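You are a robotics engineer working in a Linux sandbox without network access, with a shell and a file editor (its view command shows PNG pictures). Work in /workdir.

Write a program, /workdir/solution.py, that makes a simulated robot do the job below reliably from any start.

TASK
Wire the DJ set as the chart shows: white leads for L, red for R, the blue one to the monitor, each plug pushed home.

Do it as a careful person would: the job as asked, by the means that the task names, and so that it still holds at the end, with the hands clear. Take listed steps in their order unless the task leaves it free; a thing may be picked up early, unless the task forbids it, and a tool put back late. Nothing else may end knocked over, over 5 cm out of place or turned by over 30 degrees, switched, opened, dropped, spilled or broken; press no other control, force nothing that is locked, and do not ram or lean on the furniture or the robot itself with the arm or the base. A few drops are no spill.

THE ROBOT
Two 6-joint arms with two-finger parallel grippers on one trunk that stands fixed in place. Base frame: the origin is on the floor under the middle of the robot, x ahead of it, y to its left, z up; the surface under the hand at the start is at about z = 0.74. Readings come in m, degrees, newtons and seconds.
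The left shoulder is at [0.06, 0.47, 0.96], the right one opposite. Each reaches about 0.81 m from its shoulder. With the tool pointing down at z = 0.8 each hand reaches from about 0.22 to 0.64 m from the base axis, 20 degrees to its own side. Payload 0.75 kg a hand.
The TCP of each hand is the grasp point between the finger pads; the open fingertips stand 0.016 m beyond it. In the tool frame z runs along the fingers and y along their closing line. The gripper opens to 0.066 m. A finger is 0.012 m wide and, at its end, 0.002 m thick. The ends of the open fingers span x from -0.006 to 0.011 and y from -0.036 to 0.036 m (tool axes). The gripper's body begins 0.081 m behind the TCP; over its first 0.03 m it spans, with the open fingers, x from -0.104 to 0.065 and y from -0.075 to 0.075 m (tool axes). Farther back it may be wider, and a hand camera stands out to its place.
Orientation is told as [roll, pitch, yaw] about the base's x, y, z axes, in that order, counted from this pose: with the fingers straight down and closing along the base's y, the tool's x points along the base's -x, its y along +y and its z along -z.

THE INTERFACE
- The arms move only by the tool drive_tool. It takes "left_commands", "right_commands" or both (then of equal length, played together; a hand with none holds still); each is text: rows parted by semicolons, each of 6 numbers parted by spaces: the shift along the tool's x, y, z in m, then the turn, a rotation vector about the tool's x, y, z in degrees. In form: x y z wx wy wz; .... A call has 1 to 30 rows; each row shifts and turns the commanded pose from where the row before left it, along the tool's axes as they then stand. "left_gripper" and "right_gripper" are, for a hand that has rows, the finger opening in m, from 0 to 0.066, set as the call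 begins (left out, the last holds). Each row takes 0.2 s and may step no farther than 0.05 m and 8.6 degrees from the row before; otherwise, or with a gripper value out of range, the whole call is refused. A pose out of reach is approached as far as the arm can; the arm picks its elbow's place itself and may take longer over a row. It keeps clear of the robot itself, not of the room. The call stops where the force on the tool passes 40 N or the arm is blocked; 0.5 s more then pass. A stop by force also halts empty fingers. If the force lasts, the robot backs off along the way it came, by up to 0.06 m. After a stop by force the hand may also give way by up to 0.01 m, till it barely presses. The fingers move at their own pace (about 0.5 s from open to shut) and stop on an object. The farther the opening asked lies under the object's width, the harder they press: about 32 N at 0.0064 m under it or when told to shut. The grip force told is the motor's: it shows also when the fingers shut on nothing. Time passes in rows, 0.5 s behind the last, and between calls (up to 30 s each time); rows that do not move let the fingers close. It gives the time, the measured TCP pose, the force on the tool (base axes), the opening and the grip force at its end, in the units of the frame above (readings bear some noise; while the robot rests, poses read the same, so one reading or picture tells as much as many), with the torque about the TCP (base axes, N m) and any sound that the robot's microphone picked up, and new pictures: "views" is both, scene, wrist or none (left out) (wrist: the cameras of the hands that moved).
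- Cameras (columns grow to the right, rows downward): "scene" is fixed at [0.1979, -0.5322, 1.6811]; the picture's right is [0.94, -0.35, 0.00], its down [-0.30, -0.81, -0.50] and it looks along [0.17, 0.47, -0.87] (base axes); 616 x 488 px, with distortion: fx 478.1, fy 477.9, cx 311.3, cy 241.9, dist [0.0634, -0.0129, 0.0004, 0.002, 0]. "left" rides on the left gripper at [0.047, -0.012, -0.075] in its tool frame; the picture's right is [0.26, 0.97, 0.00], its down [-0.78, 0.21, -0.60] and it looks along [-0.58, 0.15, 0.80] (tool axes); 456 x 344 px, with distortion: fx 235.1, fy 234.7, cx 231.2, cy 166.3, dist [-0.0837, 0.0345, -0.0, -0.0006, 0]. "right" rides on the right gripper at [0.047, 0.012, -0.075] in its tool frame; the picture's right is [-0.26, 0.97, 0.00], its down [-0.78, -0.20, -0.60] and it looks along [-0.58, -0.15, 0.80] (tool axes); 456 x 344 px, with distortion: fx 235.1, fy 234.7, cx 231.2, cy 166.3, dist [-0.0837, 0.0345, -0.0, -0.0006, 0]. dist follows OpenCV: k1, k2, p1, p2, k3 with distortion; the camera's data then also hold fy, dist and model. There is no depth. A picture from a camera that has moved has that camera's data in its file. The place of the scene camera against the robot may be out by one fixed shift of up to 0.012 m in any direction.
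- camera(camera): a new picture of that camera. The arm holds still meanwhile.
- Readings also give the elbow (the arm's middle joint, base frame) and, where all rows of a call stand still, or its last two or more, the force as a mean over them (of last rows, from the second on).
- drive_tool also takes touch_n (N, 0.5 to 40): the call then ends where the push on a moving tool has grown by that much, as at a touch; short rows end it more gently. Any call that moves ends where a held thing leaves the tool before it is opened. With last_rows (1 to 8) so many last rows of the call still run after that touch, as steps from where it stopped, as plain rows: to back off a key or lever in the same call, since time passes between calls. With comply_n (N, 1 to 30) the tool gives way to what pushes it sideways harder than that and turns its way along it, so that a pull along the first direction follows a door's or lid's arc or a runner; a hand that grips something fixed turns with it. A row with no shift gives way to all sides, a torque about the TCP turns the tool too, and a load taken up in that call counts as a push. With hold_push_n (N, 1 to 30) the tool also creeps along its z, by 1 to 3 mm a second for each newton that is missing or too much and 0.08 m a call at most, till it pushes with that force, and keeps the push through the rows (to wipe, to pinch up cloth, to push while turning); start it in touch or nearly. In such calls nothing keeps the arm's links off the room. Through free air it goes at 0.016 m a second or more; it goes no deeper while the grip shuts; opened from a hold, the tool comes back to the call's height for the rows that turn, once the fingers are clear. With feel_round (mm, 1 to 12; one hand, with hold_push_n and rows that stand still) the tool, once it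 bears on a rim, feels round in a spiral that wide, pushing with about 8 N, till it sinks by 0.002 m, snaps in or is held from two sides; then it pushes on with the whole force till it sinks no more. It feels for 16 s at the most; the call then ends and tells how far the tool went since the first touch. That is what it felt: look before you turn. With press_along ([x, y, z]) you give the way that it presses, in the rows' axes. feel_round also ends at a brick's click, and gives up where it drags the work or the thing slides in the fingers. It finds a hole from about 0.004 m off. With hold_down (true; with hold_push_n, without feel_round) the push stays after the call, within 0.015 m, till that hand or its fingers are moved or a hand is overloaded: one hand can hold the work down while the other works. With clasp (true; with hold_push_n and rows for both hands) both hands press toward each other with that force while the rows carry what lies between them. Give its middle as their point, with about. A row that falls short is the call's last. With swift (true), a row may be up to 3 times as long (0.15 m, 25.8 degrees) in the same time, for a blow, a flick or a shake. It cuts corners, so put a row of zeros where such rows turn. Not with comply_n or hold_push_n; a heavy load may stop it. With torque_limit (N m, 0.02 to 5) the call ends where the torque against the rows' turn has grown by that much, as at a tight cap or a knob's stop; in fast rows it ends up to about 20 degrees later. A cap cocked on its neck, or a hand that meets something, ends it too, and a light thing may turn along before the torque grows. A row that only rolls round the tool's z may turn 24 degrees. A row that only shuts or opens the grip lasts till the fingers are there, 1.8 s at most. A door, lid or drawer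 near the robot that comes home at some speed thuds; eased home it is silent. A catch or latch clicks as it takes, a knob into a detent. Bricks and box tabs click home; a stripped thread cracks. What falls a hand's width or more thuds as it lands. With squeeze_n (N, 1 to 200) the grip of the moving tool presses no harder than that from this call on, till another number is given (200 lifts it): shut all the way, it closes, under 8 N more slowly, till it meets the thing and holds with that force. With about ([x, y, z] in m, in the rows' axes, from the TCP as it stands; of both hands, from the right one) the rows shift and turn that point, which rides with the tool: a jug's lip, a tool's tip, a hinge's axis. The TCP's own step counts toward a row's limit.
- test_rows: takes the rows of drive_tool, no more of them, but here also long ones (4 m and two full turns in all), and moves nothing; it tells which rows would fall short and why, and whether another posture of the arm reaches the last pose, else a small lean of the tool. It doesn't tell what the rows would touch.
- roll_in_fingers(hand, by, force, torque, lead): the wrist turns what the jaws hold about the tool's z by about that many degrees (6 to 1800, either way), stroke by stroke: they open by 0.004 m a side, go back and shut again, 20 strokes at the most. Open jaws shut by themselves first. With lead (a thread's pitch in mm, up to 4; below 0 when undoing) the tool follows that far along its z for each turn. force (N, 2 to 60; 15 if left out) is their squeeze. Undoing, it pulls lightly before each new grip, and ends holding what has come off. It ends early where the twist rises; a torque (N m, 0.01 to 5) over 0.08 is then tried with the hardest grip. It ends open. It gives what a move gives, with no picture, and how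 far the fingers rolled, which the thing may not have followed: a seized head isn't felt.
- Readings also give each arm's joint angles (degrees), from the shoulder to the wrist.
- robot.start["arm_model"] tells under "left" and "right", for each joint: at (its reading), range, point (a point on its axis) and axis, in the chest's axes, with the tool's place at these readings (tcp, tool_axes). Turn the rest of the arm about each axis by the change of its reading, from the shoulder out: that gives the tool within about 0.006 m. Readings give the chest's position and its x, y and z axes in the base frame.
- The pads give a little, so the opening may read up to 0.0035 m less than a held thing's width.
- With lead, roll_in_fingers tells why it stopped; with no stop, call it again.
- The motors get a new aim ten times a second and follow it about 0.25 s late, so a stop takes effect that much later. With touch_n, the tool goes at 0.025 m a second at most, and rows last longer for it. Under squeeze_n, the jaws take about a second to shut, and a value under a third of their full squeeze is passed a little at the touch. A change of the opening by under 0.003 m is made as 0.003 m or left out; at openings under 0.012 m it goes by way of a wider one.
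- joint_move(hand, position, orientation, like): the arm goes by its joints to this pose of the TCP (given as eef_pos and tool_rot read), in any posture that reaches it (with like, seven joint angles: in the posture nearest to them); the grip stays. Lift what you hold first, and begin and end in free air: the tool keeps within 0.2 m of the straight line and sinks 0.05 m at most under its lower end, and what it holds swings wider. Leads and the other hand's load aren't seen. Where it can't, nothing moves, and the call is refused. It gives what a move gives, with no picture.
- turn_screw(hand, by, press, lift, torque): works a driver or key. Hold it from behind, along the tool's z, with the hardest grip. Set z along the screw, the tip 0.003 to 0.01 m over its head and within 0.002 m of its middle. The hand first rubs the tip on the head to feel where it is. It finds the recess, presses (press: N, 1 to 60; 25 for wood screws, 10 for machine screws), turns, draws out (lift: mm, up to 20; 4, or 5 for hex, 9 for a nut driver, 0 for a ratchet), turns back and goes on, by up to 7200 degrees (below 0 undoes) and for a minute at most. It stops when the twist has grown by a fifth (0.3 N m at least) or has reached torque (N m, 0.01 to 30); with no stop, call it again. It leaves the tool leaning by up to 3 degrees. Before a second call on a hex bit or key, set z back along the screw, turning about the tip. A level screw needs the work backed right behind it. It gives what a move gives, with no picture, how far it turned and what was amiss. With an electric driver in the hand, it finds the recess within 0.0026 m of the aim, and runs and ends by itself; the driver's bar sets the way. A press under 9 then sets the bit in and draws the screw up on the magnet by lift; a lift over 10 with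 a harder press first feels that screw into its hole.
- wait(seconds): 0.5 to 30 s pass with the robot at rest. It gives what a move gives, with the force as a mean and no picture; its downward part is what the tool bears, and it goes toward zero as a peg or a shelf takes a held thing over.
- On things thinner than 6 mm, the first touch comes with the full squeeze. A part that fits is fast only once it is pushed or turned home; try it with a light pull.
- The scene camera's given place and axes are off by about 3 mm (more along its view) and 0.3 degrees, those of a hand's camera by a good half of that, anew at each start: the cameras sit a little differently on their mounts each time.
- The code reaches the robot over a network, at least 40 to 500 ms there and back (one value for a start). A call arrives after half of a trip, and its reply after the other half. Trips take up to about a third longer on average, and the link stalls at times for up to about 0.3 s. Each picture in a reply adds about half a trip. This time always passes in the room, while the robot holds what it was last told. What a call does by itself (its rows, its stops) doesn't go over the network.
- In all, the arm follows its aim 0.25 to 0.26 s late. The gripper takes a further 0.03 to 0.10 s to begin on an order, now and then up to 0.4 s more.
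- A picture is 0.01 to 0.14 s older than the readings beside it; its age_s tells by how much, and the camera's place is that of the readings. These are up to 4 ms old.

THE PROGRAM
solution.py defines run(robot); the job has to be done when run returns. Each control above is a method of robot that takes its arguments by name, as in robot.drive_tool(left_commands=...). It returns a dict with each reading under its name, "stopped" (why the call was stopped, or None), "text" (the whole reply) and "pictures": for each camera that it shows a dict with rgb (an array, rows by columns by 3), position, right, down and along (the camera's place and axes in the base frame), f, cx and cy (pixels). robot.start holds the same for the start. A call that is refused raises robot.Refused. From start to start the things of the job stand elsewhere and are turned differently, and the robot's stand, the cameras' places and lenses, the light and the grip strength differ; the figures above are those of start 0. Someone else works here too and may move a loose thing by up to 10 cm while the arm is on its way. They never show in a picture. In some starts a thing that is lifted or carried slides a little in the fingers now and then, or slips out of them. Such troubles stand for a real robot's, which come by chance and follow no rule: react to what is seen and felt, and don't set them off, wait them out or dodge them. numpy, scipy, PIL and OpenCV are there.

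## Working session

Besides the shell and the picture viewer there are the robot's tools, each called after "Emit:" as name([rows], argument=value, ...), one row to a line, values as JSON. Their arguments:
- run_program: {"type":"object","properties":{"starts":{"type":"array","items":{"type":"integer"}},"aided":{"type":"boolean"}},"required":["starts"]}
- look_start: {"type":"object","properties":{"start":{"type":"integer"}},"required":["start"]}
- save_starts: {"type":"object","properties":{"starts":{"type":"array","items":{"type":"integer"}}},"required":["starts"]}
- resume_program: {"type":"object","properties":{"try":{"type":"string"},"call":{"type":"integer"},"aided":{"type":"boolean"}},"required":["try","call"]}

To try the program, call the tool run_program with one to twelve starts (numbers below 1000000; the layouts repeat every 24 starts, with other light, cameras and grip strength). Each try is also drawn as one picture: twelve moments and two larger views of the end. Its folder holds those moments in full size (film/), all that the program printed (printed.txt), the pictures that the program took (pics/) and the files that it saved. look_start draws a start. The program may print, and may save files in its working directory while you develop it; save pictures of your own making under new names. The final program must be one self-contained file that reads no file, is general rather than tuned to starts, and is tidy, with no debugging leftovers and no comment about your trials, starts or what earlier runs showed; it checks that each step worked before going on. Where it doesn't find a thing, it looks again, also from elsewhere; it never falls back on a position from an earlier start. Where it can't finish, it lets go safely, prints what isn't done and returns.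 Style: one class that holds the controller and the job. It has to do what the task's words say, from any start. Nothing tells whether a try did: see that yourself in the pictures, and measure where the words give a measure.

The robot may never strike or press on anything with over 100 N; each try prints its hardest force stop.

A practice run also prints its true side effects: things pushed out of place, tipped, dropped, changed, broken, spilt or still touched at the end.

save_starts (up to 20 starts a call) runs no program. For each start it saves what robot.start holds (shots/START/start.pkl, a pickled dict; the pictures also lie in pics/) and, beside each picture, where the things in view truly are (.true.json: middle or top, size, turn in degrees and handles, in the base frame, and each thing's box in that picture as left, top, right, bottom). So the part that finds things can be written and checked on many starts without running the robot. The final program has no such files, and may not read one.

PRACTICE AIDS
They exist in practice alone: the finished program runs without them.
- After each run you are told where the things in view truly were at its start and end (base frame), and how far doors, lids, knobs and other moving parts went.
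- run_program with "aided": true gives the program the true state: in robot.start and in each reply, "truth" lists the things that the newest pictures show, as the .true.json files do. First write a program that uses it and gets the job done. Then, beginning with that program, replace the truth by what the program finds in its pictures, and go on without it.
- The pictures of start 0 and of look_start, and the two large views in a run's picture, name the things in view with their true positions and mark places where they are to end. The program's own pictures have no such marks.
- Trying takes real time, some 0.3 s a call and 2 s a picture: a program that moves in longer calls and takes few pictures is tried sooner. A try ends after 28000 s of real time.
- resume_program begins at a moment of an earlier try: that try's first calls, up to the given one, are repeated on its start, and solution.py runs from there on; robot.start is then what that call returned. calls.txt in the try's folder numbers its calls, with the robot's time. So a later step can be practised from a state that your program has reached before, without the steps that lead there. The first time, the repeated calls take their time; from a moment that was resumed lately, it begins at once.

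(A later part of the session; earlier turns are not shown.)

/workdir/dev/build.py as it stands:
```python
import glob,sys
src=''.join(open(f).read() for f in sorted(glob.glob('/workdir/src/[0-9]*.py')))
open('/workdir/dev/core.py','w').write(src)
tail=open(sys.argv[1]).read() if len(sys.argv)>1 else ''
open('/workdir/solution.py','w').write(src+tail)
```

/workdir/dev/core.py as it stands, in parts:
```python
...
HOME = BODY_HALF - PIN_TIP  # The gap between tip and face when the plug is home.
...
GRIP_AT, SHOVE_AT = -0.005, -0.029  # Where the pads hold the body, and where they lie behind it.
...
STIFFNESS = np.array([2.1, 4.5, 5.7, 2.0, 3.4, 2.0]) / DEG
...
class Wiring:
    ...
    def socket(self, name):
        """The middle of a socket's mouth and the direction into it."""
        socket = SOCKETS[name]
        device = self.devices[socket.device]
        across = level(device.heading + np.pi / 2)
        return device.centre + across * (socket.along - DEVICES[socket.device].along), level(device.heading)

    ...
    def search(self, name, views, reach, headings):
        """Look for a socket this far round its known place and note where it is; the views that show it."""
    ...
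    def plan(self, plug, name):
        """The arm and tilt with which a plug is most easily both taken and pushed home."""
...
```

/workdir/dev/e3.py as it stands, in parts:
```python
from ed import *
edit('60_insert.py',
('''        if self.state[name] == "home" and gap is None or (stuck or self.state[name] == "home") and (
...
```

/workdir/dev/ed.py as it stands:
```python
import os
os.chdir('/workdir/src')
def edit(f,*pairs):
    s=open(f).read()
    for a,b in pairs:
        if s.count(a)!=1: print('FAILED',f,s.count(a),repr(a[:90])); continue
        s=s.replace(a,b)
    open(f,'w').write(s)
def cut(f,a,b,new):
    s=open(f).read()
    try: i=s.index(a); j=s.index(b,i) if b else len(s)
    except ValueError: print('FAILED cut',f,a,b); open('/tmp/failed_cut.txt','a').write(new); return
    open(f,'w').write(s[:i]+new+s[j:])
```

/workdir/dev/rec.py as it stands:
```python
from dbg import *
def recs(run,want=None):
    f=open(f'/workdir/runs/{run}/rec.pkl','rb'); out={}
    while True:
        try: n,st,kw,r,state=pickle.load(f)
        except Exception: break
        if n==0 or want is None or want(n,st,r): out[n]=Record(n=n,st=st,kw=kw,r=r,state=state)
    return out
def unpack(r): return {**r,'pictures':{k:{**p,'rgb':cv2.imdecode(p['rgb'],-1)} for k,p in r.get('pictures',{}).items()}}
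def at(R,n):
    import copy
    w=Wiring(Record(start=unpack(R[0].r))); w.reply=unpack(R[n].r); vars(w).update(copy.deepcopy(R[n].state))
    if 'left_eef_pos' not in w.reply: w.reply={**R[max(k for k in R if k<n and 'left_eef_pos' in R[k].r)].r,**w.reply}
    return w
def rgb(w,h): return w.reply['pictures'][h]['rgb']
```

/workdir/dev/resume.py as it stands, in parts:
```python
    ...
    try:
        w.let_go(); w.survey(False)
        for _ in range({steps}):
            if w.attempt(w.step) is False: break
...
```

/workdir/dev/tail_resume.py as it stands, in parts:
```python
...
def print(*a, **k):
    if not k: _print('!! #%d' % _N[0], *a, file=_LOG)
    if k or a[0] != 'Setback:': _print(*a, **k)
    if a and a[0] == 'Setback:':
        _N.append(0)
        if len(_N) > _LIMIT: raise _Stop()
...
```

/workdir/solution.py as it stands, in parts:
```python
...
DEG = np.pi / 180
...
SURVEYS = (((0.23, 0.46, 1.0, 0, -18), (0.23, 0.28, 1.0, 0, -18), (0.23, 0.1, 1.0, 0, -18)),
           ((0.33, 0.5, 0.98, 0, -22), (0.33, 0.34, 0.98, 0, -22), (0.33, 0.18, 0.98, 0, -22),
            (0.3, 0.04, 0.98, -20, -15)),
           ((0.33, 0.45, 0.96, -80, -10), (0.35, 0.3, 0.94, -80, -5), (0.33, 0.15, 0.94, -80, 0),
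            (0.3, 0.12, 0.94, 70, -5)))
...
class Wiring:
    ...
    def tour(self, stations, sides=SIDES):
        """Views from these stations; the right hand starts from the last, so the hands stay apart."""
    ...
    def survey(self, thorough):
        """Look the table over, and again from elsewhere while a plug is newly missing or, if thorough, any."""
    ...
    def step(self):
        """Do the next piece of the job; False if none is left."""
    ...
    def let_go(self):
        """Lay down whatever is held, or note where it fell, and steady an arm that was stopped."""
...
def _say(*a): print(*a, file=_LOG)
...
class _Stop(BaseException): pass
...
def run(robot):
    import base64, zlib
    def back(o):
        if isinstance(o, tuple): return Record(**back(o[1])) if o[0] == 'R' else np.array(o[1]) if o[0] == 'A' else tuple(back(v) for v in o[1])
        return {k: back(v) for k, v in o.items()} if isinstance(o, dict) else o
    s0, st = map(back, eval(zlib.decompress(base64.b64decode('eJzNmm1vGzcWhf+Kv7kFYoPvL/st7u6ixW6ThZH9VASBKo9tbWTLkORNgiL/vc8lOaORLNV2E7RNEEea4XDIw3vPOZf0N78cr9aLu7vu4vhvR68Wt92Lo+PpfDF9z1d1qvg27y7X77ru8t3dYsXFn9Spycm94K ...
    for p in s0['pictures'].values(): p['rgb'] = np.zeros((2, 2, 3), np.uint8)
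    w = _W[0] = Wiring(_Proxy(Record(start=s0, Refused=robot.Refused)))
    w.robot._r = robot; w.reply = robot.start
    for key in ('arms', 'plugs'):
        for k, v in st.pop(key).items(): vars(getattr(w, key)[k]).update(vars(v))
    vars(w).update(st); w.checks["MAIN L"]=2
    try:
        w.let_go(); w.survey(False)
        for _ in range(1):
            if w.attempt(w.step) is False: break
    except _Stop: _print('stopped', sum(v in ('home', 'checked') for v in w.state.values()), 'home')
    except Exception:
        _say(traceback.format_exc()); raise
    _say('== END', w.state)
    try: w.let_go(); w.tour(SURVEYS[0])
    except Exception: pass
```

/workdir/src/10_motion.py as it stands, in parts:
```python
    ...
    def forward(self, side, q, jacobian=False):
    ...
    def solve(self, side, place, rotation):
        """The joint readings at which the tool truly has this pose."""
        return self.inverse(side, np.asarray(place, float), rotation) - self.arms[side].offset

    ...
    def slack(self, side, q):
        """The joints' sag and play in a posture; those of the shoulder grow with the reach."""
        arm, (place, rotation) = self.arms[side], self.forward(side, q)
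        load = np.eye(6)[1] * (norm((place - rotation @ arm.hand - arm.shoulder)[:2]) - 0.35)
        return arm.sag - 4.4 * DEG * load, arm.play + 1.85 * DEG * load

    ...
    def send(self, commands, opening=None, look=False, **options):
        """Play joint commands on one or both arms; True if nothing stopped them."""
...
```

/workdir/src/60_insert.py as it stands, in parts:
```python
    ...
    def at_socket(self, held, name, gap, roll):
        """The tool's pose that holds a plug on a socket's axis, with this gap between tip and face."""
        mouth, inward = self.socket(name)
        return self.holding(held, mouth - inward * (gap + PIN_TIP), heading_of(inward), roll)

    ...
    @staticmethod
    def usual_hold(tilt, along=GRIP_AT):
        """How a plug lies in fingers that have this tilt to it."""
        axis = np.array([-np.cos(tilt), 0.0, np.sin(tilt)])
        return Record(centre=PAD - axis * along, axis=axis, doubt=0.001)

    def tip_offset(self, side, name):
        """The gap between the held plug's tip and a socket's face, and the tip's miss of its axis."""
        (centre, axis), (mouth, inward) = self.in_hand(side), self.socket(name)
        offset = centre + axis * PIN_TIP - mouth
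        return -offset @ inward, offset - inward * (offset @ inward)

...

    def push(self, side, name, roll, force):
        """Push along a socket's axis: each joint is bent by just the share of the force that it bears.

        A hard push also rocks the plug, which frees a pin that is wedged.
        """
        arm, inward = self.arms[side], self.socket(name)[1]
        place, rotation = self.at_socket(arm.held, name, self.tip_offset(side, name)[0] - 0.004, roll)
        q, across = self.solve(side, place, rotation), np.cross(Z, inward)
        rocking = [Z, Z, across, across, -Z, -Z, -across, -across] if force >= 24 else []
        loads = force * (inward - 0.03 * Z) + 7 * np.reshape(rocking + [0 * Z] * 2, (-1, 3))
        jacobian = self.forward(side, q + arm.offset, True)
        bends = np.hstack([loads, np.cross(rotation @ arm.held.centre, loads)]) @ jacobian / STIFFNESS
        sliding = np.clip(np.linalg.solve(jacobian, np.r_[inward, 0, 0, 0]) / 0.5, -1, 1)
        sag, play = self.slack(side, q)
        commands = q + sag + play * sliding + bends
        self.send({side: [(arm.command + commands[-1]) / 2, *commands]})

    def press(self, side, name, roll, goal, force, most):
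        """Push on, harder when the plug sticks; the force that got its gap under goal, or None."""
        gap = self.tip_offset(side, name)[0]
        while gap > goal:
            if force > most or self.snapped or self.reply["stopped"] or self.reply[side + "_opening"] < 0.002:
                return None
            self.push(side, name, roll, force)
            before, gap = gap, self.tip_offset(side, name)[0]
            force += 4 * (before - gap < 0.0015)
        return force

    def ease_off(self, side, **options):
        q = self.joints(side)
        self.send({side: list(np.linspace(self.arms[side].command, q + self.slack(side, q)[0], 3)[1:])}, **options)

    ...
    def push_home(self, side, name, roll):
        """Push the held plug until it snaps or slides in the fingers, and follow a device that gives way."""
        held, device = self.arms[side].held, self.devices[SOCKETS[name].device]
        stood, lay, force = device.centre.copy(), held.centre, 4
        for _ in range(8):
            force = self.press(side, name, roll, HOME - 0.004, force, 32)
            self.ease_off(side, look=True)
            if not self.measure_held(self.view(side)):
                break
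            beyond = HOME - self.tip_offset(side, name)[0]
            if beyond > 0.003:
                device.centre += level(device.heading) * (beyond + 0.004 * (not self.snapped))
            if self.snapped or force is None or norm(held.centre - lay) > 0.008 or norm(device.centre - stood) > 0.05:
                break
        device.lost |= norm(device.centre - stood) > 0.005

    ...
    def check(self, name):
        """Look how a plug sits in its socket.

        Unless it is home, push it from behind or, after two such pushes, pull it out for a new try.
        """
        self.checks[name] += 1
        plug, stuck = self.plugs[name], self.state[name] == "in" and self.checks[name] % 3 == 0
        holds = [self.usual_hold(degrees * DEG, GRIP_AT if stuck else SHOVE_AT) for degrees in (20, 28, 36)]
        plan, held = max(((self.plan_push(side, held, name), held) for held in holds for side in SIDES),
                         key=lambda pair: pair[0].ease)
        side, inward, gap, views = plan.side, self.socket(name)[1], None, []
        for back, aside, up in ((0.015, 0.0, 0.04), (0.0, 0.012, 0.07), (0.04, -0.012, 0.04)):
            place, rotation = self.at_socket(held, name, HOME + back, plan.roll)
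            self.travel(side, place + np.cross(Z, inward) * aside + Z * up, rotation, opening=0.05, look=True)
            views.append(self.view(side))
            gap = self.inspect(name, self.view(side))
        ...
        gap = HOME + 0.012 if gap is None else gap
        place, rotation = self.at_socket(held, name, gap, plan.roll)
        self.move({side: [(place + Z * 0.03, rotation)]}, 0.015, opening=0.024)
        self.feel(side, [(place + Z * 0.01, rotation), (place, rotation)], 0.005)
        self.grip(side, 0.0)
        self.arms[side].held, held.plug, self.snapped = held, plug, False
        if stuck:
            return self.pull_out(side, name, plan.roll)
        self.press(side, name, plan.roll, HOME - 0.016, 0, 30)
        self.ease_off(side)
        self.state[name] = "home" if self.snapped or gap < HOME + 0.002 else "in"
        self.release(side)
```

```bash
cd /workdir/dev; ls ../runs/021_start7/pics | tail -5; python3 - <<'E'
import cv2,glob,numpy as np
f=sorted(glob.glob('/workdir/runs/021_start7/pics/*left.png'))
ims=[cv2.resize(cv2.imread(x)[::-1,::-1],None,fx=1.7,fy=1.7,interpolation=cv2.INTER_CUBIC) for x in f[-5:-3]]
cv2.imwrite('/workdir/v/a.png',np.hstack(ims)); print(f)
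E
```

```text
405_right.png
406_left.json
406_left.png
406_right.json
406_right.png
['/workdir/runs/021_start7/pics/394_left.png', '/workdir/runs/021_start7/pics/395_left.png', '/workdir/runs/021_start7/pics/396_left.png', '/workdir/runs/021_start7/pics/397_left.png', '/workdir/runs/021_start7/pics/401_left.png', '/workdir/runs/021_start7/pics/404_left.png', '/workdir/runs/021_start7/pics/405_left.png', '/workdir/runs/021_start7/pics/406_left.png']
```

View /workdir/v/a.png

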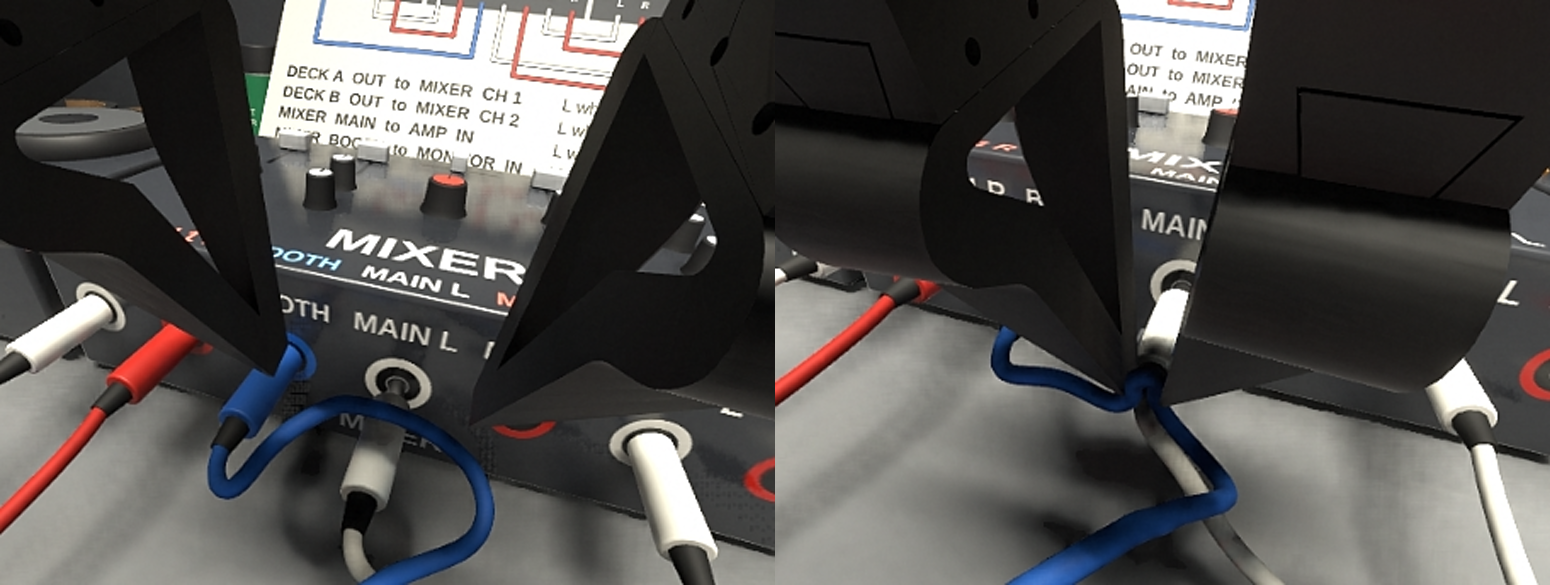

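```bash
cd /workdir/dev; cat > e4.py <<'E'
from ed import *
cut('60_insert.py','    def push(self, side, name, roll, force):','    def ease_off(','''    def push(self, side, name, roll, force, lean=None):
        """Push along a socket's axis: each joint is bent by just the share of the force that it bears.

        With a lean, which is a force across the axis, the push eases first, so that the pin can shift.
        """
        arm, inward = self.arms[side], self.socket(name)[1]
        place, rotation = self.at_socket(arm.held, name, self.tip_offset(side, name)[0] - 0.004, roll)
        q, load = self.solve(side, place, rotation), force * (inward - 0.03 * Z)
        loads = np.array([load] * 2 if lean is None else [lean - 6 * inward] * 3 + [lean + load / 2] + [lean + load] * 2)
        jacobian = self.forward(side, q + arm.offset, True)
        bends = np.hstack([loads, np.cross(rotation @ arm.held.centre, loads)]) @ jacobian / STIFFNESS
        sliding = np.clip(np.linalg.solve(jacobian, np.r_[inward, 0, 0, 0]) / 0.5, -1, 1)
        sag, play = self.slack(side, q)
        commands = q + sag + play * sliding + bends
        self.send({side: [(arm.command + commands[0]) / 2, *commands]})

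    def press(self, side, name, roll, goal, force, most):
        """Push on, harder when the plug sticks; the force that got its gap under goal, or None.

        A pin that is caught under a firm push is leant to each side in turn, first to where the hand is pressed.
        """
        gap, across = self.tip_offset(side, name)[0], np.cross(Z, self.socket(name)[1])
        leans, lean = None, None
        while gap > goal:
            if force > most or self.snapped or self.reply["stopped"] or self.reply[side + "_opening"] < 0.002:
                return None
            self.push(side, name, roll, force, lean)
            before, gap = gap, self.tip_offset(side, name)[0]
            if before - gap < 0.0015:
                if force >= 16 and gap > HOME + 0.007 and leans is None:
                    aside = across * np.sign(across @ self.reply[side + "_wrist_force"])
                    leans = [-Z * 6, -aside * 8, Z * 6, aside * 8]
                lean = leans.pop() if leans else None
                force += 4 * (lean is None)
        return force

''')
E
python3 e4.py; python3 resume.py 017_start7 344 1
```

```text
(no output)
```

Emit:
resume_program(try="017_start7", call=344, aided=true)

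```text
start 7: the program ran to its end; ended at 976 s after 26 calls; force stops 1, the hardest at 40 N; side effects: none; picture: runs/022_start7/film.png
truly, at the start (base frame, m): white lead middle [0.471, 0.09, 0.743]; white plug middle [0.474, 0.374, 0.747], turned 4.0 degrees; white plug middle [0.468, -0.194, 0.747], turned 4.0 degrees; red lead middle [0.412, 0.156, 0.744]; red plug middle [0.409, 0.44, 0.747], turned -179.0 degrees; red plug middle [0.407, -0.128, 0.747], turned -4.0 degrees; white lead middle [0.411, -0.028, 0.743]; white plug middle [0.383, 0.248, 0.747], turned 88.0 degrees; white plug middle [0.391, -0.305, 0.747], turned -17.0 degrees; red lead middle [0.358, 0.135, 0.744]; red plug middle [0.378, 0.419, 0.747], turned -3.0 degrees; red plug middle [0.312, -0.144, 0.747], turned 175.0 degrees; blue lead middle [0.335, 0.029, 0.744]; blue plug middle [0.296, 0.308, 0.747], turned -129.0 degrees; blue plug middle [0.352, -0.252, 0.747], turned 177.0 degrees; white lead middle [0.295, 0.13, 0.743]
truly, at the end (base frame, m): white lead middle [0.449, -0.163, 0.751]; white plug middle [0.507, 0.07, 0.784], turned 93.0 degrees; white plug middle [0.419, -0.444, 0.747], turned -16.0 degrees; red lead middle [0.361, -0.216, 0.743]; red plug middle [0.311, 0.058, 0.747], turned 16.0 degrees; red plug middle [0.382, -0.493, 0.747], turned 2.0 degrees; white lead middle [0.358, 0.376, 0.751]; white plug middle [0.517, 0.205, 0.785], turned -94.0 degrees; red lead middle [0.348, 0.292, 0.753]; red plug middle [0.396, 0.532, 0.747], turned -34.0 degrees; red plug middle [0.518, 0.16, 0.785], turned 92.0 degrees; blue lead middle [0.406, 0.164, 0.768]; blue plug middle [0.518, 0.115, 0.785], turned 90.0 degrees; white lead middle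 [0.321, -0.142, 0.751]; white plug middle [0.517, -0.02, 0.785], turned -88.0 degrees; white plug middle [0.304, -0.393, 0.747], turned -167.0 degrees
```

```bash
cd /workdir/dev; grep -v "^  NOTE\|^  ring\|tour" ../runs/022_start7/log.txt | cut -c1-130 | head -40
```

```text
#4 t931.9 check>travel>move l[464.2  75.5 835.4] F[-5  6  1] o49.6 PIC  
== INSPECT MAIN L in gap -19.8
#5 t933.7 check>move l[468.4  73.2 826.7] F[-7  6  2] o23.5   
#6 t935.7 check>feel l[469.4  74.9 799.6] F[-3  3  4] o23.5   
#7 t937.4 check>grip l[469.9  73.8 798.6] F[ 0 -2 10] o6.3   
#8 t938.7 check>push l[470.1  72.4 798.7] F[-16  13   7] o6.3   
  tip gap -20.7 miss [0.  0.1 0.2] force 0
#9 t940.0 check>push l[470.3  72.3 798.7] F[-19  11   8] o6.3   
  tip gap -20.9 miss [ 0.   0.1 -0.3] force 4
#10 t941.2 check>push l[470.4  72.2 798.6] F[-24  12   9] o6.3   
  tip gap -20.9 miss [ 0.   0.1 -0.5] force 8
#11 t942.5 check>push l[470.5  72.1 798.6] F[-23   5   9] o6.3   
  tip gap -21.0 miss [ 0.   0.  -0.7] force 12
#12 t943.8 check>push l[470.7  72.2 798.8] F[-30   9  10] o6.3   
  tip gap -21.2 miss [ 0.   0.3 -0.5] force 16
#13 t945.9 check>push l[470.9  72.1 798.9] F[-27  -3  12] o6.1   
  tip gap -21.4 miss [ 0.   0.3 -0.4] force 16
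#14 t948.0 check>push l[473.9  71.8 801.3] F[-32  12   7] o5.0   
  tip gap -24.5 miss [ 0.  -0.5  2.3] force 16
#15 t950.1 check>push l[474.   71.5 801.7] F[-35  13   5] o4.6   
  tip gap -24.6 miss [ 0.  -1.1  2.8] force 16
#16 t952.2 check>push l[474.   71.4 801.9] F[-27  14  14] o4.6   
  tip gap -24.6 miss [ 0.  -1.8  3.1] force 16
#17 t954.3 check>push l[474.2  71.7 801.7] F[-30   9  19] o4.6   
  tip gap -24.8 miss [ 0.  -1.1  2.5] force 16
#18 t955.5 check>push l[474.2  71.6 801.6] F[-35   9  11] o4.6   
  tip gap -24.8 miss [ 0.  -0.6  2.3] force 20
#19 t956.7 check>push l[473.9  72.1 802.1] F[-5  4 10] o4.6   STOP stopped in row 3 (left hand): the force on the tool passed its 
  tip gap -24.4 miss [ 0.  -0.1  2.8] force 24
#20 t957.8 check>ease_off l[473.2  71.9 803. ] F[-2  0 -2] o3.6   
#21 t963.9 check>release>grip l[474.7  71.2 805.8] F[ 1 -2 -2] o26.5   
#22 t966.5 check>release>move l[453.2  68.7 920.3] F[ 0  0 -3] o26.5   
     err l [ 2.  -3.2 14.6] [-1.3 -1.1 -0.4] sag [-0.2 -0.9 -0.1  0.1 -0.2 -0.1] play [0.3 1.1 0.6 0.3 0.3 0.3]
== END {'MONITOR IN': 'empty', 'DECK A OUT L': 'empty', 'DECK A OUT R': 'empty', 'CH 1 L': 'home', 'CH 1 R': 'home', 'BOOTH': 'hom
#23 t967.5 let_go>anchor l[452.   68.8 919.5] F[ 5 -6  0] o26.5   
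     err r [-0.9  1.3 -3.9] [-0.3  0.7  0. ] sag [-0.  -1.2 -0.2  0.2 -0.  -0.1] play [0.2 0.9 0.5 0.1 0.2 0.3]
     err r [ 1.2 -1.5 -4. ] [-0.4  0.2 -0.1] sag [ 0.1 -1.4 -0.3  0.2  0.1 -0. ] play [0.2 1.  0.4 0.1 0.2 0.3]
```

```bash
cd /workdir/dev; cat > e4.py <<'E'
from ed import *
s=open('../dev/src_017/60_insert.py').read()
i=s.index('    def push(self, side, name, roll, force):'); j=s.index('    def ease_off(')
cut('60_insert.py','    def push(self, side, name, roll, force, lean=None):','    def ease_off(',s[i:j])
edit('60_insert.py',
('''    def usual_hold(tilt, along=GRIP_AT):
        """How a plug lies in fingers that have this tilt to it."""''','''    def usual_hold(tilt, along=GRIP_AT, deeper=0.0):
        """How a plug lies in fingers that have this tilt to it and reach this much farther round it."""'''),
('PAD - axis * along, axis','PAD - Z * deeper - axis * along, axis'),
('GRIP_AT if stuck else SHOVE_AT)','GRIP_AT if stuck else SHOVE_AT, 0.005)'))
E
python3 e4.py; python3 resume.py 017_start7 344 2
```

```text
(no output)
```

Emit:
resume_program(try="017_start7", call=344, aided=true)

```text
start 7: the program ran to its end; ended at 983 s after 36 calls; force stops 1, the hardest at 40 N; side effects: none; picture: runs/023_start7/film.png
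truly, at the start (base frame, m): white lead middle [0.471, 0.09, 0.743]; white plug middle [0.474, 0.374, 0.747], turned 4.0 degrees; white plug middle [0.468, -0.194, 0.747], turned 4.0 degrees; red lead middle [0.412, 0.156, 0.744]; red plug middle [0.409, 0.44, 0.747], turned -179.0 degrees; red plug middle [0.407, -0.128, 0.747], turned -4.0 degrees; white lead middle [0.411, -0.028, 0.743]; white plug middle [0.383, 0.248, 0.747], turned 88.0 degrees; white plug middle [0.391, -0.305, 0.747], turned -17.0 degrees; red lead middle [0.358, 0.135, 0.744]; red plug middle [0.378, 0.419, 0.747], turned -3.0 degrees; red plug middle [0.312, -0.144, 0.747], turned 175.0 degrees; blue lead middle [0.335, 0.029, 0.744]; blue plug middle [0.296, 0.308, 0.747], turned -129.0 degrees; blue plug middle [0.352, -0.252, 0.747], turned 177.0 degrees; white lead middle [0.295, 0.13, 0.743]
truly, at the end (base frame, m): white lead middle [0.44, -0.162, 0.751]; white plug middle [0.507, 0.071, 0.784], turned 92.0 degrees; white plug middle [0.423, -0.445, 0.747], turned -7.0 degrees; red lead middle [0.361, -0.216, 0.743]; red plug middle [0.311, 0.058, 0.747], turned 16.0 degrees; red plug middle [0.382, -0.493, 0.747], turned 2.0 degrees; white lead middle [0.358, 0.376, 0.751]; white plug middle [0.517, 0.205, 0.785], turned -94.0 degrees; red lead middle [0.349, 0.291, 0.753]; red plug middle [0.396, 0.532, 0.747], turned -34.0 degrees; red plug middle [0.518, 0.16, 0.785], turned 92.0 degrees; blue lead middle [0.404, 0.153, 0.766]; blue plug middle [0.518, 0.115, 0.785], turned 91.0 degrees; white lead middle [0.321, -0.142, 0.751]; white plug middle [0.517, -0.02, 0.785], turned -88.0 degrees; white plug middle [0.304, -0.393, 0.747], turned -167.0 degrees
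```

```bash
cd /workdir/dev; grep -v "^  NOTE\|^  ring\|tour\|err" ../runs/023_start7/log.txt | cut -c1-110 | head -50
```

```text
#4 t931.7 check>travel>move l[465.9  75.7 830.9] F[-5  6  1] o49.6 PIC  
== INSPECT MAIN L in gap -20.1
#5 t933.0 check>move l[470.6  74.1 821.7] F[-7  7  2] o23.5   
#6 t935.0 check>feel l[469.2  70.9 794.7] F[-1  0  4] o23.5   
#7 t936.5 check>grip l[469.   72.8 793. ] F[-4  5  8] o6.1   
#8 t937.8 check>push l[469.2  72.3 793. ] F[-14  11   7] o6.1   
  tip gap -18.5 miss [ 0.  0. -1.] force 0
#9 t939.1 check>push l[469.6  72.  793. ] F[-19  11   8] o6.1   
  tip gap -18.9 miss [ 0.  -0.1 -1.2] force 4
#10 t940.4 check>push l[469.7  71.8 792.9] F[-26  13   9] o6.1   
  tip gap -19.0 miss [ 0.  -0.1 -1.4] force 8
#11 t941.6 check>push l[469.8  71.8 792.9] F[-27  10   8] o6.1   
  tip gap -19.1 miss [ 0.   0.  -1.5] force 12
#12 t942.9 check>push l[469.9  71.7 792.8] F[-30   7   9] o6.1   
  tip gap -19.2 miss [ 0.  -0.  -1.7] force 16
#13 t944.2 check>push l[470.2  71.6 792.5] F[-32   6   8] o6.1   
  tip gap -19.5 miss [ 0.   0.  -2.2] force 20
#14 t945.6 check>push l[470.6  72.1 792.5] F[-2  3  6] o6.3   STOP stopped in row 3 (left hand): the force on 
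  tip gap -19.9 miss [ 0.   0.8 -2.3] force 24
#15 t946.6 check>ease_off l[470.3  72.3 792.9] F[ 3 -4 -3] o6.3   
#16 t948.1 check>release>grip l[470.9  71.6 794.5] F[ 4 -5 -1] o26.0   
#17 t950.8 check>release>move l[448.5  68.9 911.6] F[ 2 -2 -3] o26.2   
#18 t951.7 let_go>anchor l[447.3  69.2 912.5] F[-2  2  0] o26.2   
#19 t953.2 check>travel>move l[467.4  76.9 829.4] F[ 2 -2  2] o50.4 PIC  
== INSPECT MAIN L in gap -19.9
#20 t954.5 check>move l[469.9  72.  822.3] F[-5  6  1] o24.4   
#21 t956.6 check>feel l[470.7  72.9 795. ] F[-1 -1  5] o24.1   
#22 t958.3 check>grip l[470.9  73.2 793.1] F[-3  4  4] o6.5   
#23 t959.5 check>push l[471.1  72.9 793.1] F[-12  11   5] o6.5   
  tip gap -20.7 miss [ 0.   0.7 -0.6] force 0
#24 t960.8 check>push l[471.2  72.7 793. ] F[-16  10   4] o6.5   
  tip gap -20.8 miss [ 0.   0.7 -0.9] force 4
#25 t962.1 check>push l[470.9  72.5 793. ] F[-21  10   5] o6.5   
  tip gap -20.4 miss [ 0.   0.7 -1.1] force 8
#26 t963.4 check>push l[471.   72.4 792.9] F[-26  10   6] o6.5   
  tip gap -20.5 miss [ 0.   0.9 -1.5] force 12
#27 t964.7 check>push l[471.1  72.4 792.8] F[-26   3   7] o6.5   
  tip gap -20.6 miss [ 0.   1.4 -1.7] force 16
#28 t966.0 check>push l[471.2  72.2 792.8] F[-31   6   7] o6.5   
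  tip gap -20.7 miss [ 0.   0.9 -1.7] force 20
#29 t967.3 check>push l[471.3  72.1 792.7] F[-33   6   5] o6.5   
  tip gap -20.8 miss [ 0.   1.  -1.8] force 24
#30 t968.6 check>push l[471.7  72.  792.6] F[-34   4   4] o6.5   
  tip gap -21.2 miss [ 0.   0.9 -1.9] force 28
#31 t969.6 check>ease_off l[471.4  73.  793.1] F[-2  5 -2] o6.5   
#32 t972.0 check>release>grip l[471.6  72.3 793.2] F[ 1 -2  1] o25.2   
#33 t974.7 check>release>move l[449.   72.1 893.9] F[ 0  1 -3] o25.6   
== END {'MONITOR IN': 'empty', 'DECK A OUT L': 'empty', 'DECK A OUT R': 'empty', 'CH 1 L': 'home', 'CH 1 R': '
```

```bash
cd /workdir/dev; cat > t26.py <<'E'
import sys,re,glob
AB=dict(zip(["MONITOR IN","DECK A OUT L","DECK A OUT R","CH 1 L","CH 1 R","BOOTH","MAIN L","MAIN R","CH 2 L","CH 2 R","DECK B OUT L","DECK B OUT R","AMP IN L","AMP IN R"],'MON aL aR 1L 1R BOO mL mR 2L 2R bL bR pL pR'.split()))
for d in sorted(glob.glob(f'/workdir/runs/{sys.argv[1]}*')):
    out=[];best=None
    for l in open(d+'/log.txt'):
        if l.startswith('#') and 'push_home>push' in l:
            F=list(map(int,re.search(r'F\[(.*?)\]',l)[1].split())); h=l.split()[3][0]
            if best is None or F[0]<best[0]: best=F
        if l.startswith('== RESULT') and best:
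            n=[v for k,v in AB.items() if k+' ' in l][0]
            out.append('%s%s%s %d,%d,%d'%(n,h,'!'*(' in device' in l),-best[0],best[1],best[2])); best=None
    print(d[-7:],' | '.join(out))
E
python3 t26.py 017; python3 - <<'E'
from rec import *
R=recs('023_start7',lambda n,st,r:n in(4,19))
for n in (4,19): print([t for t in R[n].r['truth'] if 'plug' in str(t)][:4])
E
```

```text
_start1 1Ll 27,3,0 | 2Rr 27,-11,6 | 2Ll 31,9,3 | 1Rl 23,3,5 | mRl 27,6,0 | BOOl 24,4,0 | mLl 30,7,2 | aRl 31,2,4 | aLl 28,2,2 | MONl 20,-4,5 | bLr 20,-8,1 | bRr 32,-6,4 | pLr 18,-5,4 | pRr 19,-2,4
start11 1Ll! 25,0,0 | 1Rl 28,4,1 | 2Lr 26,-6,2 | 2Rr 24,-2,-3 | mRr 19,-5,0 | mLr 28,-9,3 | BOOl 21,6,0 | aRl 16,4,2 | aLl 26,4,4 | MONl 18,1,8 | bLr 15,-3,0 | bRr 18,-3,2 | pLr 18,1,1 | pRr 23,0,1
start12 1Ll 25,4,0 | 2Ll 25,8,2 | 2Rr 26,-2,-1 | mRl 24,7,1 | 1Rl 23,6,4 | mLl 23,11,2
start16 1Ll 18,8,4 | 2Lr 27,-2,-1 | 2Rr 27,-1,-2 | BOOl 26,5,0 | mRr 23,-2,1 | mLr 24,-4,0 | bLr 28,-1,0 | bRr 24,-2,2 | pLr 21,1,-1 | pRr 22,0,1 | MONl 26,1,9 | aLl 24,3,1 | aRl 16,2,0
start18 1Ll 24,1,1 | 2Ll 22,1,-1 | 2Rr 20,-4,-1 | mRl 25,2,1 | 1Rl 24,2,2 | mLl 27,7,3 | BOOl 31,1,-1 | aRl 24,2,-1 | aLl 25,1,2 | MONl 35,-1,7 | bLr! 34,-5,0 | bRr! 30,-8,5 | pLr 32,-2,3 | pRr 24,-4,5
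start23 2Ll 27,6,1 | 2Rl 28,6,1 | 1Ll 19,2,3 | mRl 27,5,1 | mLl 25,2,3 | 1Rl 16,4,2 | BOOl 16,5,3 | aRl 25,0,3 | aLl 15,0,3 | MONl 17,-8,5 | bLr 30,-5,5 | bRr 20,-7,3 | pLr 16,-5,2 | pRr 21,-3,6
_start3 1Ll 21,3,2 | 2Lr 22,-6,3 | 2Rr 23,-8,2 | mRr 23,-8,4 | 1Rl 29,4,1 | mLl 17,4,-1 | BOOl 32,2,-3 | aRl 27,0,5 | aLl 25,3,10 | MONl 25,0,4 | bLr 32,-4,6 | bRr 19,-3,5 | pLr 26,0,5 | pRr 23,2,1
_start4 1Ll 21,2,2 | 1Rl 25,6,2 | 2Rr 18,-4,1 | mRr 27,-7,2 | mLr 25,-3,0 | BOOr 23,-10,4 | aLl 25,6,8 | aRl 30,6,5 | bRr 22,-1,1 | pLr 21,-2,0 | pRr 24,-2,1
_start5 mRr 25,-4,0 | 1Ll 16,6,2 | 2Lr 19,-4,0 | 2Rr 26,-2,-2 | mLl 27,6,2 | 1Rl 22,2,-1 | BOOl 26,1,-4 | aRl 21,2,3 | aLl 29,4,8 | MONl 19,-2,6 | bLr 20,-3,0 | bRr 29,-2,1 | pLr 26,-1,4 | pRr 20,-1,6
_start6 1Ll 24,4,0 | 2Rr 24,-8,3 | 2Lr! 33,-11,7 | mRl 26,10,6 | mLl 25,2,-2 | 1Rl 23,5,3 | BOOl 24,4,0 | aRl 20,2,1 | aLl 28,2,6 | MONl 28,0,7 | bLr 34,-7,5 | bRr 25,-3,4 | pLr 21,-1,0 | pRr 17,-2,1
_start7 1Ll 26,3,3 | 2Ll 22,13,2 | 1Rl! 26,4,3 | BOOl 24,9,9 | mLl! 36,7,2 | mRl 24,4,0 | 2Rr 24,-10,3 | aRl 24,3,3 | bLr 21,-6,6 | bRr 23,-5,2 | pLr 27,-3,5 | pRr 27,-2,4 | aLl 27,0,5 | MONl 33,1,6
_start8 1Ll 22,4,0 | 2Lr! 27,-2,-2 | 2Rr 24,-2,-2 | mRr 20,-9,4 | 1Rl 24,9,2 | BOOl! 34,14,8 | mLr 27,-5,0 | aRl 26,5,0 | aLl 19,5,2 | MONl 21,2,4 | bLr 19,-2,-3 | bRr 24,-2,-1 | pLr 26,0,-1 | pRr 19,1,5
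[{'name': 'white plug', 'centre': [0.507, 0.07, 0.784], 'size': [0.014, 0.014, 0.076], 'yaw': 93.0, 'tilt': 91, 'foot_top_z': [0.774, 0.795]}, {'name': 'white plug', 'centre': [0.416, -0.437, 0.747], 'size': [0.014, 0.014, 0.076], 'yaw': -24.0, 'tilt': 90, 'foot_top_z': [0.738, 0.756]}, {'name': 'red plug', 'centre': [0.382, -0.493, 0.747], 'size': [0.014, 0.014, 0.076], 'yaw': 2.0, 'tilt': 90, 'foot_top_z': [0.74, 0.754]}, {'name': 'white plug', 'centre': [0.517, 0.206, 0.785], 'size': [0.014, 0.014, 0.076], 'yaw': -94.0, 'tilt': 90, 'foot_top_z': [0.777, 0.793]}]
[{'name': 'white plug', 'centre': [0.507, 0.071, 0.784], 'size': [0.014, 0.014, 0.076], 'yaw': 93.0, 'tilt': 91, 'foot_top_z': [0.774, 0.794]}, {'name': 'white plug', 'centre': [0.42, -0.446, 0.747], 'size': [0.014, 0.014, 0.076], 'yaw': -10.0, 'tilt': 90, 'foot_top_z': [0.737, 0.757]}, {'name': 'red plug', 'centre': [0.382, -0.493, 0.747], 'size': [0.014, 0.014, 0.076], 'yaw': 2.0, 'tilt': 90, 'foot_top_z': [0.74, 0.754]}, {'name': 'white plug', 'centre': [0.517, 0.205, 0.785], 'size': [0.014, 0.014, 0.076], 'yaw': -94.0, 'tilt': 90, 'foot_top_z': [0.777, 0.793]}]
```

```bash
cd /workdir/dev; cat > e4.py <<'E'
from ed import *
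edit('60_insert.py',
('''        self.press(side, name, plan.roll, HOME - 0.016, 0, 30)
''','''        self.press(side, name, plan.roll, HOME - 0.016, 0, 16)
        if not self.snapped and not self.reply["stopped"] and gap > HOME + 0.002 and (
                self.reply[side + "_opening"] > 0.004):
            self.push(side, name, plan.roll, 36)
'''))
E
python3 e4.py; python3 resume.py 017_start7 344 1
```

```text
(no output)
```

Emit:
resume_program(try="017_start7", call=344, aided=true)

```text
start 7: the program ran to its end; ended at 960 s after 20 calls; force stops 1, the hardest at 40 N; side effects: none; picture: runs/024_start7/film.png
truly, at the start (base frame, m): white lead middle [0.471, 0.09, 0.743]; white plug middle [0.474, 0.374, 0.747], turned 4.0 degrees; white plug middle [0.468, -0.194, 0.747], turned 4.0 degrees; red lead middle [0.412, 0.156, 0.744]; red plug middle [0.409, 0.44, 0.747], turned -179.0 degrees; red plug middle [0.407, -0.128, 0.747], turned -4.0 degrees; white lead middle [0.411, -0.028, 0.743]; white plug middle [0.383, 0.248, 0.747], turned 88.0 degrees; white plug middle [0.391, -0.305, 0.747], turned -17.0 degrees; red lead middle [0.358, 0.135, 0.744]; red plug middle [0.378, 0.419, 0.747], turned -3.0 degrees; red plug middle [0.312, -0.144, 0.747], turned 175.0 degrees; blue lead middle [0.335, 0.029, 0.744]; blue plug middle [0.296, 0.308, 0.747], turned -129.0 degrees; blue plug middle [0.352, -0.252, 0.747], turned 177.0 degrees; white lead middle [0.295, 0.13, 0.743]
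truly, at the end (base frame, m): white lead middle [0.451, -0.162, 0.75]; white plug middle [0.507, 0.07, 0.784], turned 93.0 degrees; white plug middle [0.418, -0.441, 0.747], turned -19.0 degrees; red lead middle [0.361, -0.216, 0.743]; red plug middle [0.311, 0.058, 0.747], turned 16.0 degrees; red plug middle [0.382, -0.493, 0.747], turned 2.0 degrees; white lead middle [0.358, 0.376, 0.751]; white plug middle [0.517, 0.205, 0.785], turned -94.0 degrees; red lead middle [0.348, 0.291, 0.753]; red plug middle [0.396, 0.532, 0.747], turned -34.0 degrees; red plug middle [0.518, 0.16, 0.785], turned 92.0 degrees; blue lead middle [0.404, 0.158, 0.767]; blue plug middle [0.517, 0.116, 0.785], turned 91.0 degrees; white lead middle [0.321, -0.142, 0.751]; white plug middle [0.517, -0.02, 0.785], turned -88.0 degrees; white plug middle [0.304, -0.393, 0.747], turned -167.0 degrees
```

```bash
cd /workdir/dev; grep -v "^  NOTE\|^  ring\|tour\|err" ../runs/024_start7/log.txt | cut -c1-260 | tail -14
```

```text
  tip gap -21.9 miss [ 0.  -0.3  1.5] force 4
#10 t941.1 check>push l[472.9  72.  795.2] F[-26  14   9] o6.9   
  tip gap -22.0 miss [ 0.  -0.3  1. ] force 8
#11 t942.4 check>push l[473.   71.9 795.1] F[-28  11  10] o6.9   
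  tip gap -22.1 miss [ 0.  -0.2  0.7] force 12
#12 t943.7 check>push l[473.2  71.8 795. ] F[-33   9   8] o7.1   
  tip gap -22.3 miss [ 0.  -0.3  0.4] force 16
#13 t945.1 check>push l[473.7  72.3 795.2] F[-5  4  5] o7.1   STOP stopped in row 3 (left hand): the force on the tool passed its limit at 40 N (the readings are from after the stop); the commanded pose is now the measured one
  tip gap -22.8 miss [0.  0.4 0.8] force 36
#14 t946.1 check>ease_off l[473.5  72.3 795.6] F[-1  2 -3] o7.1   
#15 t947.4 check>release>grip l[473.8  71.5 796.5] F[ 0  0 -2] o26.0   
#16 t950.1 check>release>move l[450.6  69.9 910.8] F[ 0  0 -4] o26.2   
== END {'MONITOR IN': 'empty', 'DECK A OUT L': 'empty', 'DECK A OUT R': 'empty', 'CH 1 L': 'home', 'CH 1 R': 'home', 'BOOTH': 'home', 'MAIN L': 'in', 'MAIN R': 'empty', 'CH 2 L': 'home', 'CH 2 R': 'empty', 'DECK B OUT L': 'empty', 'DECK B OUT R': 'empty', 'AMP
#17 t951.0 let_go>anchor l[449.9  69.3 911.3] F[ 0 -1 -1] o26.2   
```

```bash
cd /workdir/dev; cat > mkx.py <<'E'
# mkx.py BODYFILE : replace the step loop of the resumed solution by the given lines
import sys
s=open('/workdir/solution.py').read()
i=s.index("        w.let_go(); w.survey(False)\n"); j=s.index("    except _Stop: _print")
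s=s[:i]+''.join('        '+l for l in open(sys.argv[1]))+s[j:]
s=s.replace("    try: w.let_go(); w.tour(SURVEYS[0])\n    except Exception: pass\n","")
open('/workdir/solution.py','w').write(s)
E
cat > b1.txt <<'E'
w.let_go(); w.survey(False)
def push(side, name, roll, force, lean=np.zeros(3), n=2, **o):
    self = w; arm, inward = self.arms[side], self.socket(name)[1]
    place, rotation = self.at_socket(arm.held, name, self.tip_offset(side, name)[0] - 0.004, roll)
    q, load = self.solve(side, place, rotation), force * inward + lean
    jacobian = self.forward(side, q + arm.offset, True)
    bend = jacobian.T @ np.r_[load, np.cross(rotation @ arm.held.centre, load)] / STIFFNESS
    sliding = np.clip(np.linalg.solve(jacobian, np.r_[inward, 0, 0, 0]) / 0.5, -1, 1)
    sag, play = self.slack(side, q)
    _say('   push', force, lean, 'sliding', sliding, 'bend', bend / DEG, 'play', play / DEG, 'q', q / DEG)
    command = q + sag + play * sliding + bend
    self.send({side: [(arm.command + command) / 2] + [command] * n}, **o)
def press(side, name, roll, *a):
    for f, y, z in ((4, 0, 0), (4, 15, 15), (4, 5, 5), (12, 5, 5), (20, 5, 5), (24, 5, 5), (28, 5, 5), (28, 10, 8), (32, 10, 8)):
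        push(side, name, roll, f, np.array([0, y, z]))
        if w.snapped or w.reply['stopped']: break
    raise _Stop()
w.press = press
w.step()
E
python3 resume.py 017_start7 344 1; python3 mkx.py b1.txt
```

```text
(no output)
```

Emit:
resume_program(try="017_start7", call=344)

```text
start 7: the program ran to its end; ended at 947 s after 14 calls; force stops 1, the hardest at 40 N; side effects: set white0 lead a is still touched; set white0 lead is still touched; set blue4 lead is still touched; picture: runs/025_start7/film.png
truly, at the start (base frame, m): white lead middle [0.471, 0.09, 0.743]; white plug middle [0.474, 0.374, 0.747], turned 4.0 degrees; white plug middle [0.468, -0.194, 0.747], turned 4.0 degrees; red lead middle [0.412, 0.156, 0.744]; red plug middle [0.409, 0.44, 0.747], turned -179.0 degrees; red plug middle [0.407, -0.128, 0.747], turned -4.0 degrees; white lead middle [0.411, -0.028, 0.743]; white plug middle [0.383, 0.248, 0.747], turned 88.0 degrees; white plug middle [0.391, -0.305, 0.747], turned -17.0 degrees; red lead middle [0.358, 0.135, 0.744]; red plug middle [0.378, 0.419, 0.747], turned -3.0 degrees; red plug middle [0.312, -0.144, 0.747], turned 175.0 degrees; blue lead middle [0.335, 0.029, 0.744]; blue plug middle [0.296, 0.308, 0.747], turned -129.0 degrees; blue plug middle [0.352, -0.252, 0.747], turned 177.0 degrees; white lead middle [0.295, 0.13, 0.743]
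truly, at the end (base frame, m): white lead middle [0.454, -0.158, 0.75]; white plug middle [0.517, 0.07, 0.785], turned 91.0 degrees; white plug middle [0.417, -0.437, 0.747], turned -20.0 degrees; red lead middle [0.361, -0.216, 0.743]; red plug middle [0.311, 0.058, 0.747], turned 16.0 degrees; red plug middle [0.382, -0.493, 0.747], turned 2.0 degrees; white lead middle [0.358, 0.376, 0.751]; white plug middle [0.517, 0.205, 0.785], turned -94.0 degrees; red lead middle [0.348, 0.292, 0.753]; red plug middle [0.518, 0.16, 0.785], turned 92.0 degrees; blue lead middle [0.409, 0.165, 0.768]; blue plug middle [0.517, 0.115, 0.785], turned 91.0 degrees; white lead middle [0.321, -0.142, 0.751]; white plug middle [0.517, -0.02, 0.785], turned -88.0 degrees; white plug middle [0.304, -0.393, 0.747], turned -167.0 degrees; red lead middle [0.246, -0.208, 0.743]
stopped 4 home
```

```bash
cd /workdir/dev; grep -v "^  NOTE\|^  ring\|tour\|err" ../runs/025_start7/log.txt | cut -c1-220 | tail -22
```

```text
#4 t932.5 check>travel>move l[466.5  75.4 831.7] F[-5  6  1] o49.6 PIC  
== INSPECT MAIN L in gap -19.8
#5 t934.0 check>move l[471.6  72.9 822.7] F[-5  5  1] o23.5   
#6 t936.1 check>feel l[472.1  73.6 796.7] F[ 1 -2  4] o23.5   
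#7 t937.6 check>grip l[471.8  73.8 795.7] F[-2  1  8] o7.1   
   push 4 [0 0 0] sliding [-1.  1. -1.  1.  1. -1.] bend [-0.8 -0.1 -0.2 -0.3 -0.1 -0. ] play [0.3 1.4 0.6 0.3 0.3 0.3] q [ 49.2  48.2  68.6 -20.4  52.6  59.9]
#8 t938.9 check>push l[472.4  73.  796. ] F[-21  13  10] o6.9   
   push 4 [ 0 15 15] sliding [-1.  1. -1.  1.  1. -1.] bend [-3.9 -1.6 -0.4 -1.3  0.5  0.2] play [0.3 1.4 0.6 0.3 0.3 0.3] q [ 49.2  48.3  68.5 -20.4  52.6  59.8]
#9 t940.1 check>push l[472.6  73.1 795.9] F[-25   0   2] o6.9   
   push 4 [0 5 5] sliding [-1.  1. -1.  1.  1. -1.] bend [-1.8 -0.6 -0.2 -0.6  0.1  0.1] play [0.3 1.4 0.6 0.3 0.3 0.3] q [ 49.1  48.3  68.5 -20.4  52.7  59.8]
#10 t941.4 check>push l[472.7  73.2 795.9] F[-24  11   5] o6.9   
   push 12 [0 5 5] sliding [-1.  1. -1.  1.  1. -1.] bend [-3.4 -0.8 -0.5 -1.1 -0.1  0.1] play [0.3 1.4 0.6 0.3 0.3 0.3] q [ 49.1  48.3  68.4 -20.4  52.7  59.8]
#11 t942.7 check>push l[472.8  72.9 795.9] F[-32  10   4] o6.9   
   push 20 [0 5 5] sliding [-1.  1. -1.  1.  1. -1.] bend [-4.9 -1.  -0.8 -1.7 -0.4  0.1] play [0.3 1.4 0.6 0.3 0.3 0.3] q [ 49.1  48.3  68.4 -20.4  52.7  59.8]
#12 t944.1 check>push l[473.1  72.5 795.8] F[-32   5   5] o7.1   
   push 24 [0 5 5] sliding [-1.  1. -1.  1.  1. -1.] bend [-5.6 -1.1 -1.  -1.9 -0.5  0.1] play [0.3 1.4 0.6 0.3 0.3 0.3] q [ 49.1  48.3  68.3 -20.3  52.7  59.7]
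#13 t945.4 check>push l[479.5  73.1 797.5] F[-30   2  -2] o7.1   
   push 28 [0 5 5] sliding [-1.  1. -1.  1.  1. -1.] bend [-6.4 -1.2 -1.1 -2.2 -0.6  0.1] play [0.3 1.4 0.6 0.3 0.3 0.3] q [ 48.6  49.2  66.6 -20.   53.4  58.8]
#14 t946.8 check>push l[483.4  72.8 797. ] F[-1  2  1] o7.3  HEARD snap STOP stopped in row 3 (left hand): the force on the tool passed its limit at 40 N (the readings are from after the stop); the commanded pose is now 
== END {'MONITOR IN': 'empty', 'DECK A OUT L': 'empty', 'DECK A OUT R': 'empty', 'CH 1 L': 'home', 'CH 1 R': 'home', 'BOOTH': 'home', 'MAIN L': 'in', 'MAIN R': 'empty', 'CH 2 L': 'home', 'CH 2 R': 'empty', 'DECK B OUT L'
```

```bash
cd /workdir/dev; cat > e4.py <<'E'
from ed import *
edit('60_insert.py',
('''        self.press(side, name, plan.roll, HOME - 0.016, 0, 16)
        if not self.snapped and not self.reply["stopped"] and gap > HOME + 0.002 and (
                self.reply[side + "_opening"] > 0.004):
            self.push(side, name, plan.roll, 36)
''','''        self.press(side, name, plan.roll, HOME - 0.016, 0, 40)
'''),
('''    def push(self, side, name, roll, force):
        """Push along a socket's axis: each joint is bent by just the share of the force that it bears."""
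''','''    def push(self, side, name, roll, force, ahead):
        """Push along a socket's axis, from this far ahead: each joint is bent by just the share that it bears."""
'''),
('self.tip_offset(side, name)[0] - 0.004, roll)','self.tip_offset(side, name)[0] - ahead, roll)'),
('force * (inward - 0.03 * Z)','force * inward'),
('''        """Push on, harder when the plug sticks; the force that got its gap under goal, or None."""
        gap = self.tip_offset(side, name)[0]
''','''        """Push on, harder when the plug sticks; the force that got its gap under goal, or None.

        Aiming ahead of a plug that sticks would press it sideways, since the arm is not equally stiff all round.
        """
        gap, sticks = self.tip_offset(side, name)[0], False
'''),
('''            self.push(side, name, roll, force)
            before, gap = gap, self.tip_offset(side, name)[0]
            force += 4 * (before - gap < 0.0015)
''','''            self.push(side, name, roll, force, 0.0 if sticks and force >= 16 else 0.004 if force < 16 else 0.002)
            before, gap = gap, self.tip_offset(side, name)[0]
            sticks = before - gap < (0.001 if force >= 16 else 0.0015)
            force += 4 * sticks
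'''),
('HOME - 0.004, force, 32)','HOME - 0.004, force, 36)'))
E
python3 e4.py; python3 resume.py 017_start7 344 1
```

```text
(no output)
```

Emit:
resume_program(try="017_start7", call=344)

```text
start 7: the program ran to its end; ended at 967 s after 26 calls; force stops 1, the hardest at 40 N; side effects: none; picture: runs/026_start7/film.png
truly, at the start (base frame, m): white lead middle [0.471, 0.09, 0.743]; white plug middle [0.474, 0.374, 0.747], turned 4.0 degrees; white plug middle [0.468, -0.194, 0.747], turned 4.0 degrees; red lead middle [0.412, 0.156, 0.744]; red plug middle [0.409, 0.44, 0.747], turned -179.0 degrees; red plug middle [0.407, -0.128, 0.747], turned -4.0 degrees; white lead middle [0.411, -0.028, 0.743]; white plug middle [0.383, 0.248, 0.747], turned 88.0 degrees; white plug middle [0.391, -0.305, 0.747], turned -17.0 degrees; red lead middle [0.358, 0.135, 0.744]; red plug middle [0.378, 0.419, 0.747], turned -3.0 degrees; red plug middle [0.312, -0.144, 0.747], turned 175.0 degrees; blue lead middle [0.335, 0.029, 0.744]; blue plug middle [0.296, 0.308, 0.747], turned -129.0 degrees; blue plug middle [0.352, -0.252, 0.747], turned 177.0 degrees; white lead middle [0.295, 0.13, 0.743]
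truly, at the end (base frame, m): white lead middle [0.449, -0.161, 0.75]; white plug middle [0.507, 0.07, 0.784], turned 93.0 degrees; white plug middle [0.419, -0.441, 0.747], turned -17.0 degrees; red lead middle [0.361, -0.216, 0.743]; red plug middle [0.311, 0.058, 0.747], turned 16.0 degrees; red plug middle [0.382, -0.493, 0.747], turned 2.0 degrees; white lead middle [0.358, 0.376, 0.751]; white plug middle [0.517, 0.205, 0.785], turned -94.0 degrees; red lead middle [0.348, 0.291, 0.753]; red plug middle [0.396, 0.532, 0.747], turned -35.0 degrees; red plug middle [0.518, 0.16, 0.785], turned 92.0 degrees; blue lead middle [0.403, 0.154, 0.766]; blue plug middle [0.518, 0.115, 0.785], turned 91.0 degrees; white lead middle [0.321, -0.142, 0.751]; white plug middle [0.517, -0.02, 0.785], turned -88.0 degrees; white plug middle [0.304, -0.393, 0.747], turned -167.0 degrees
```

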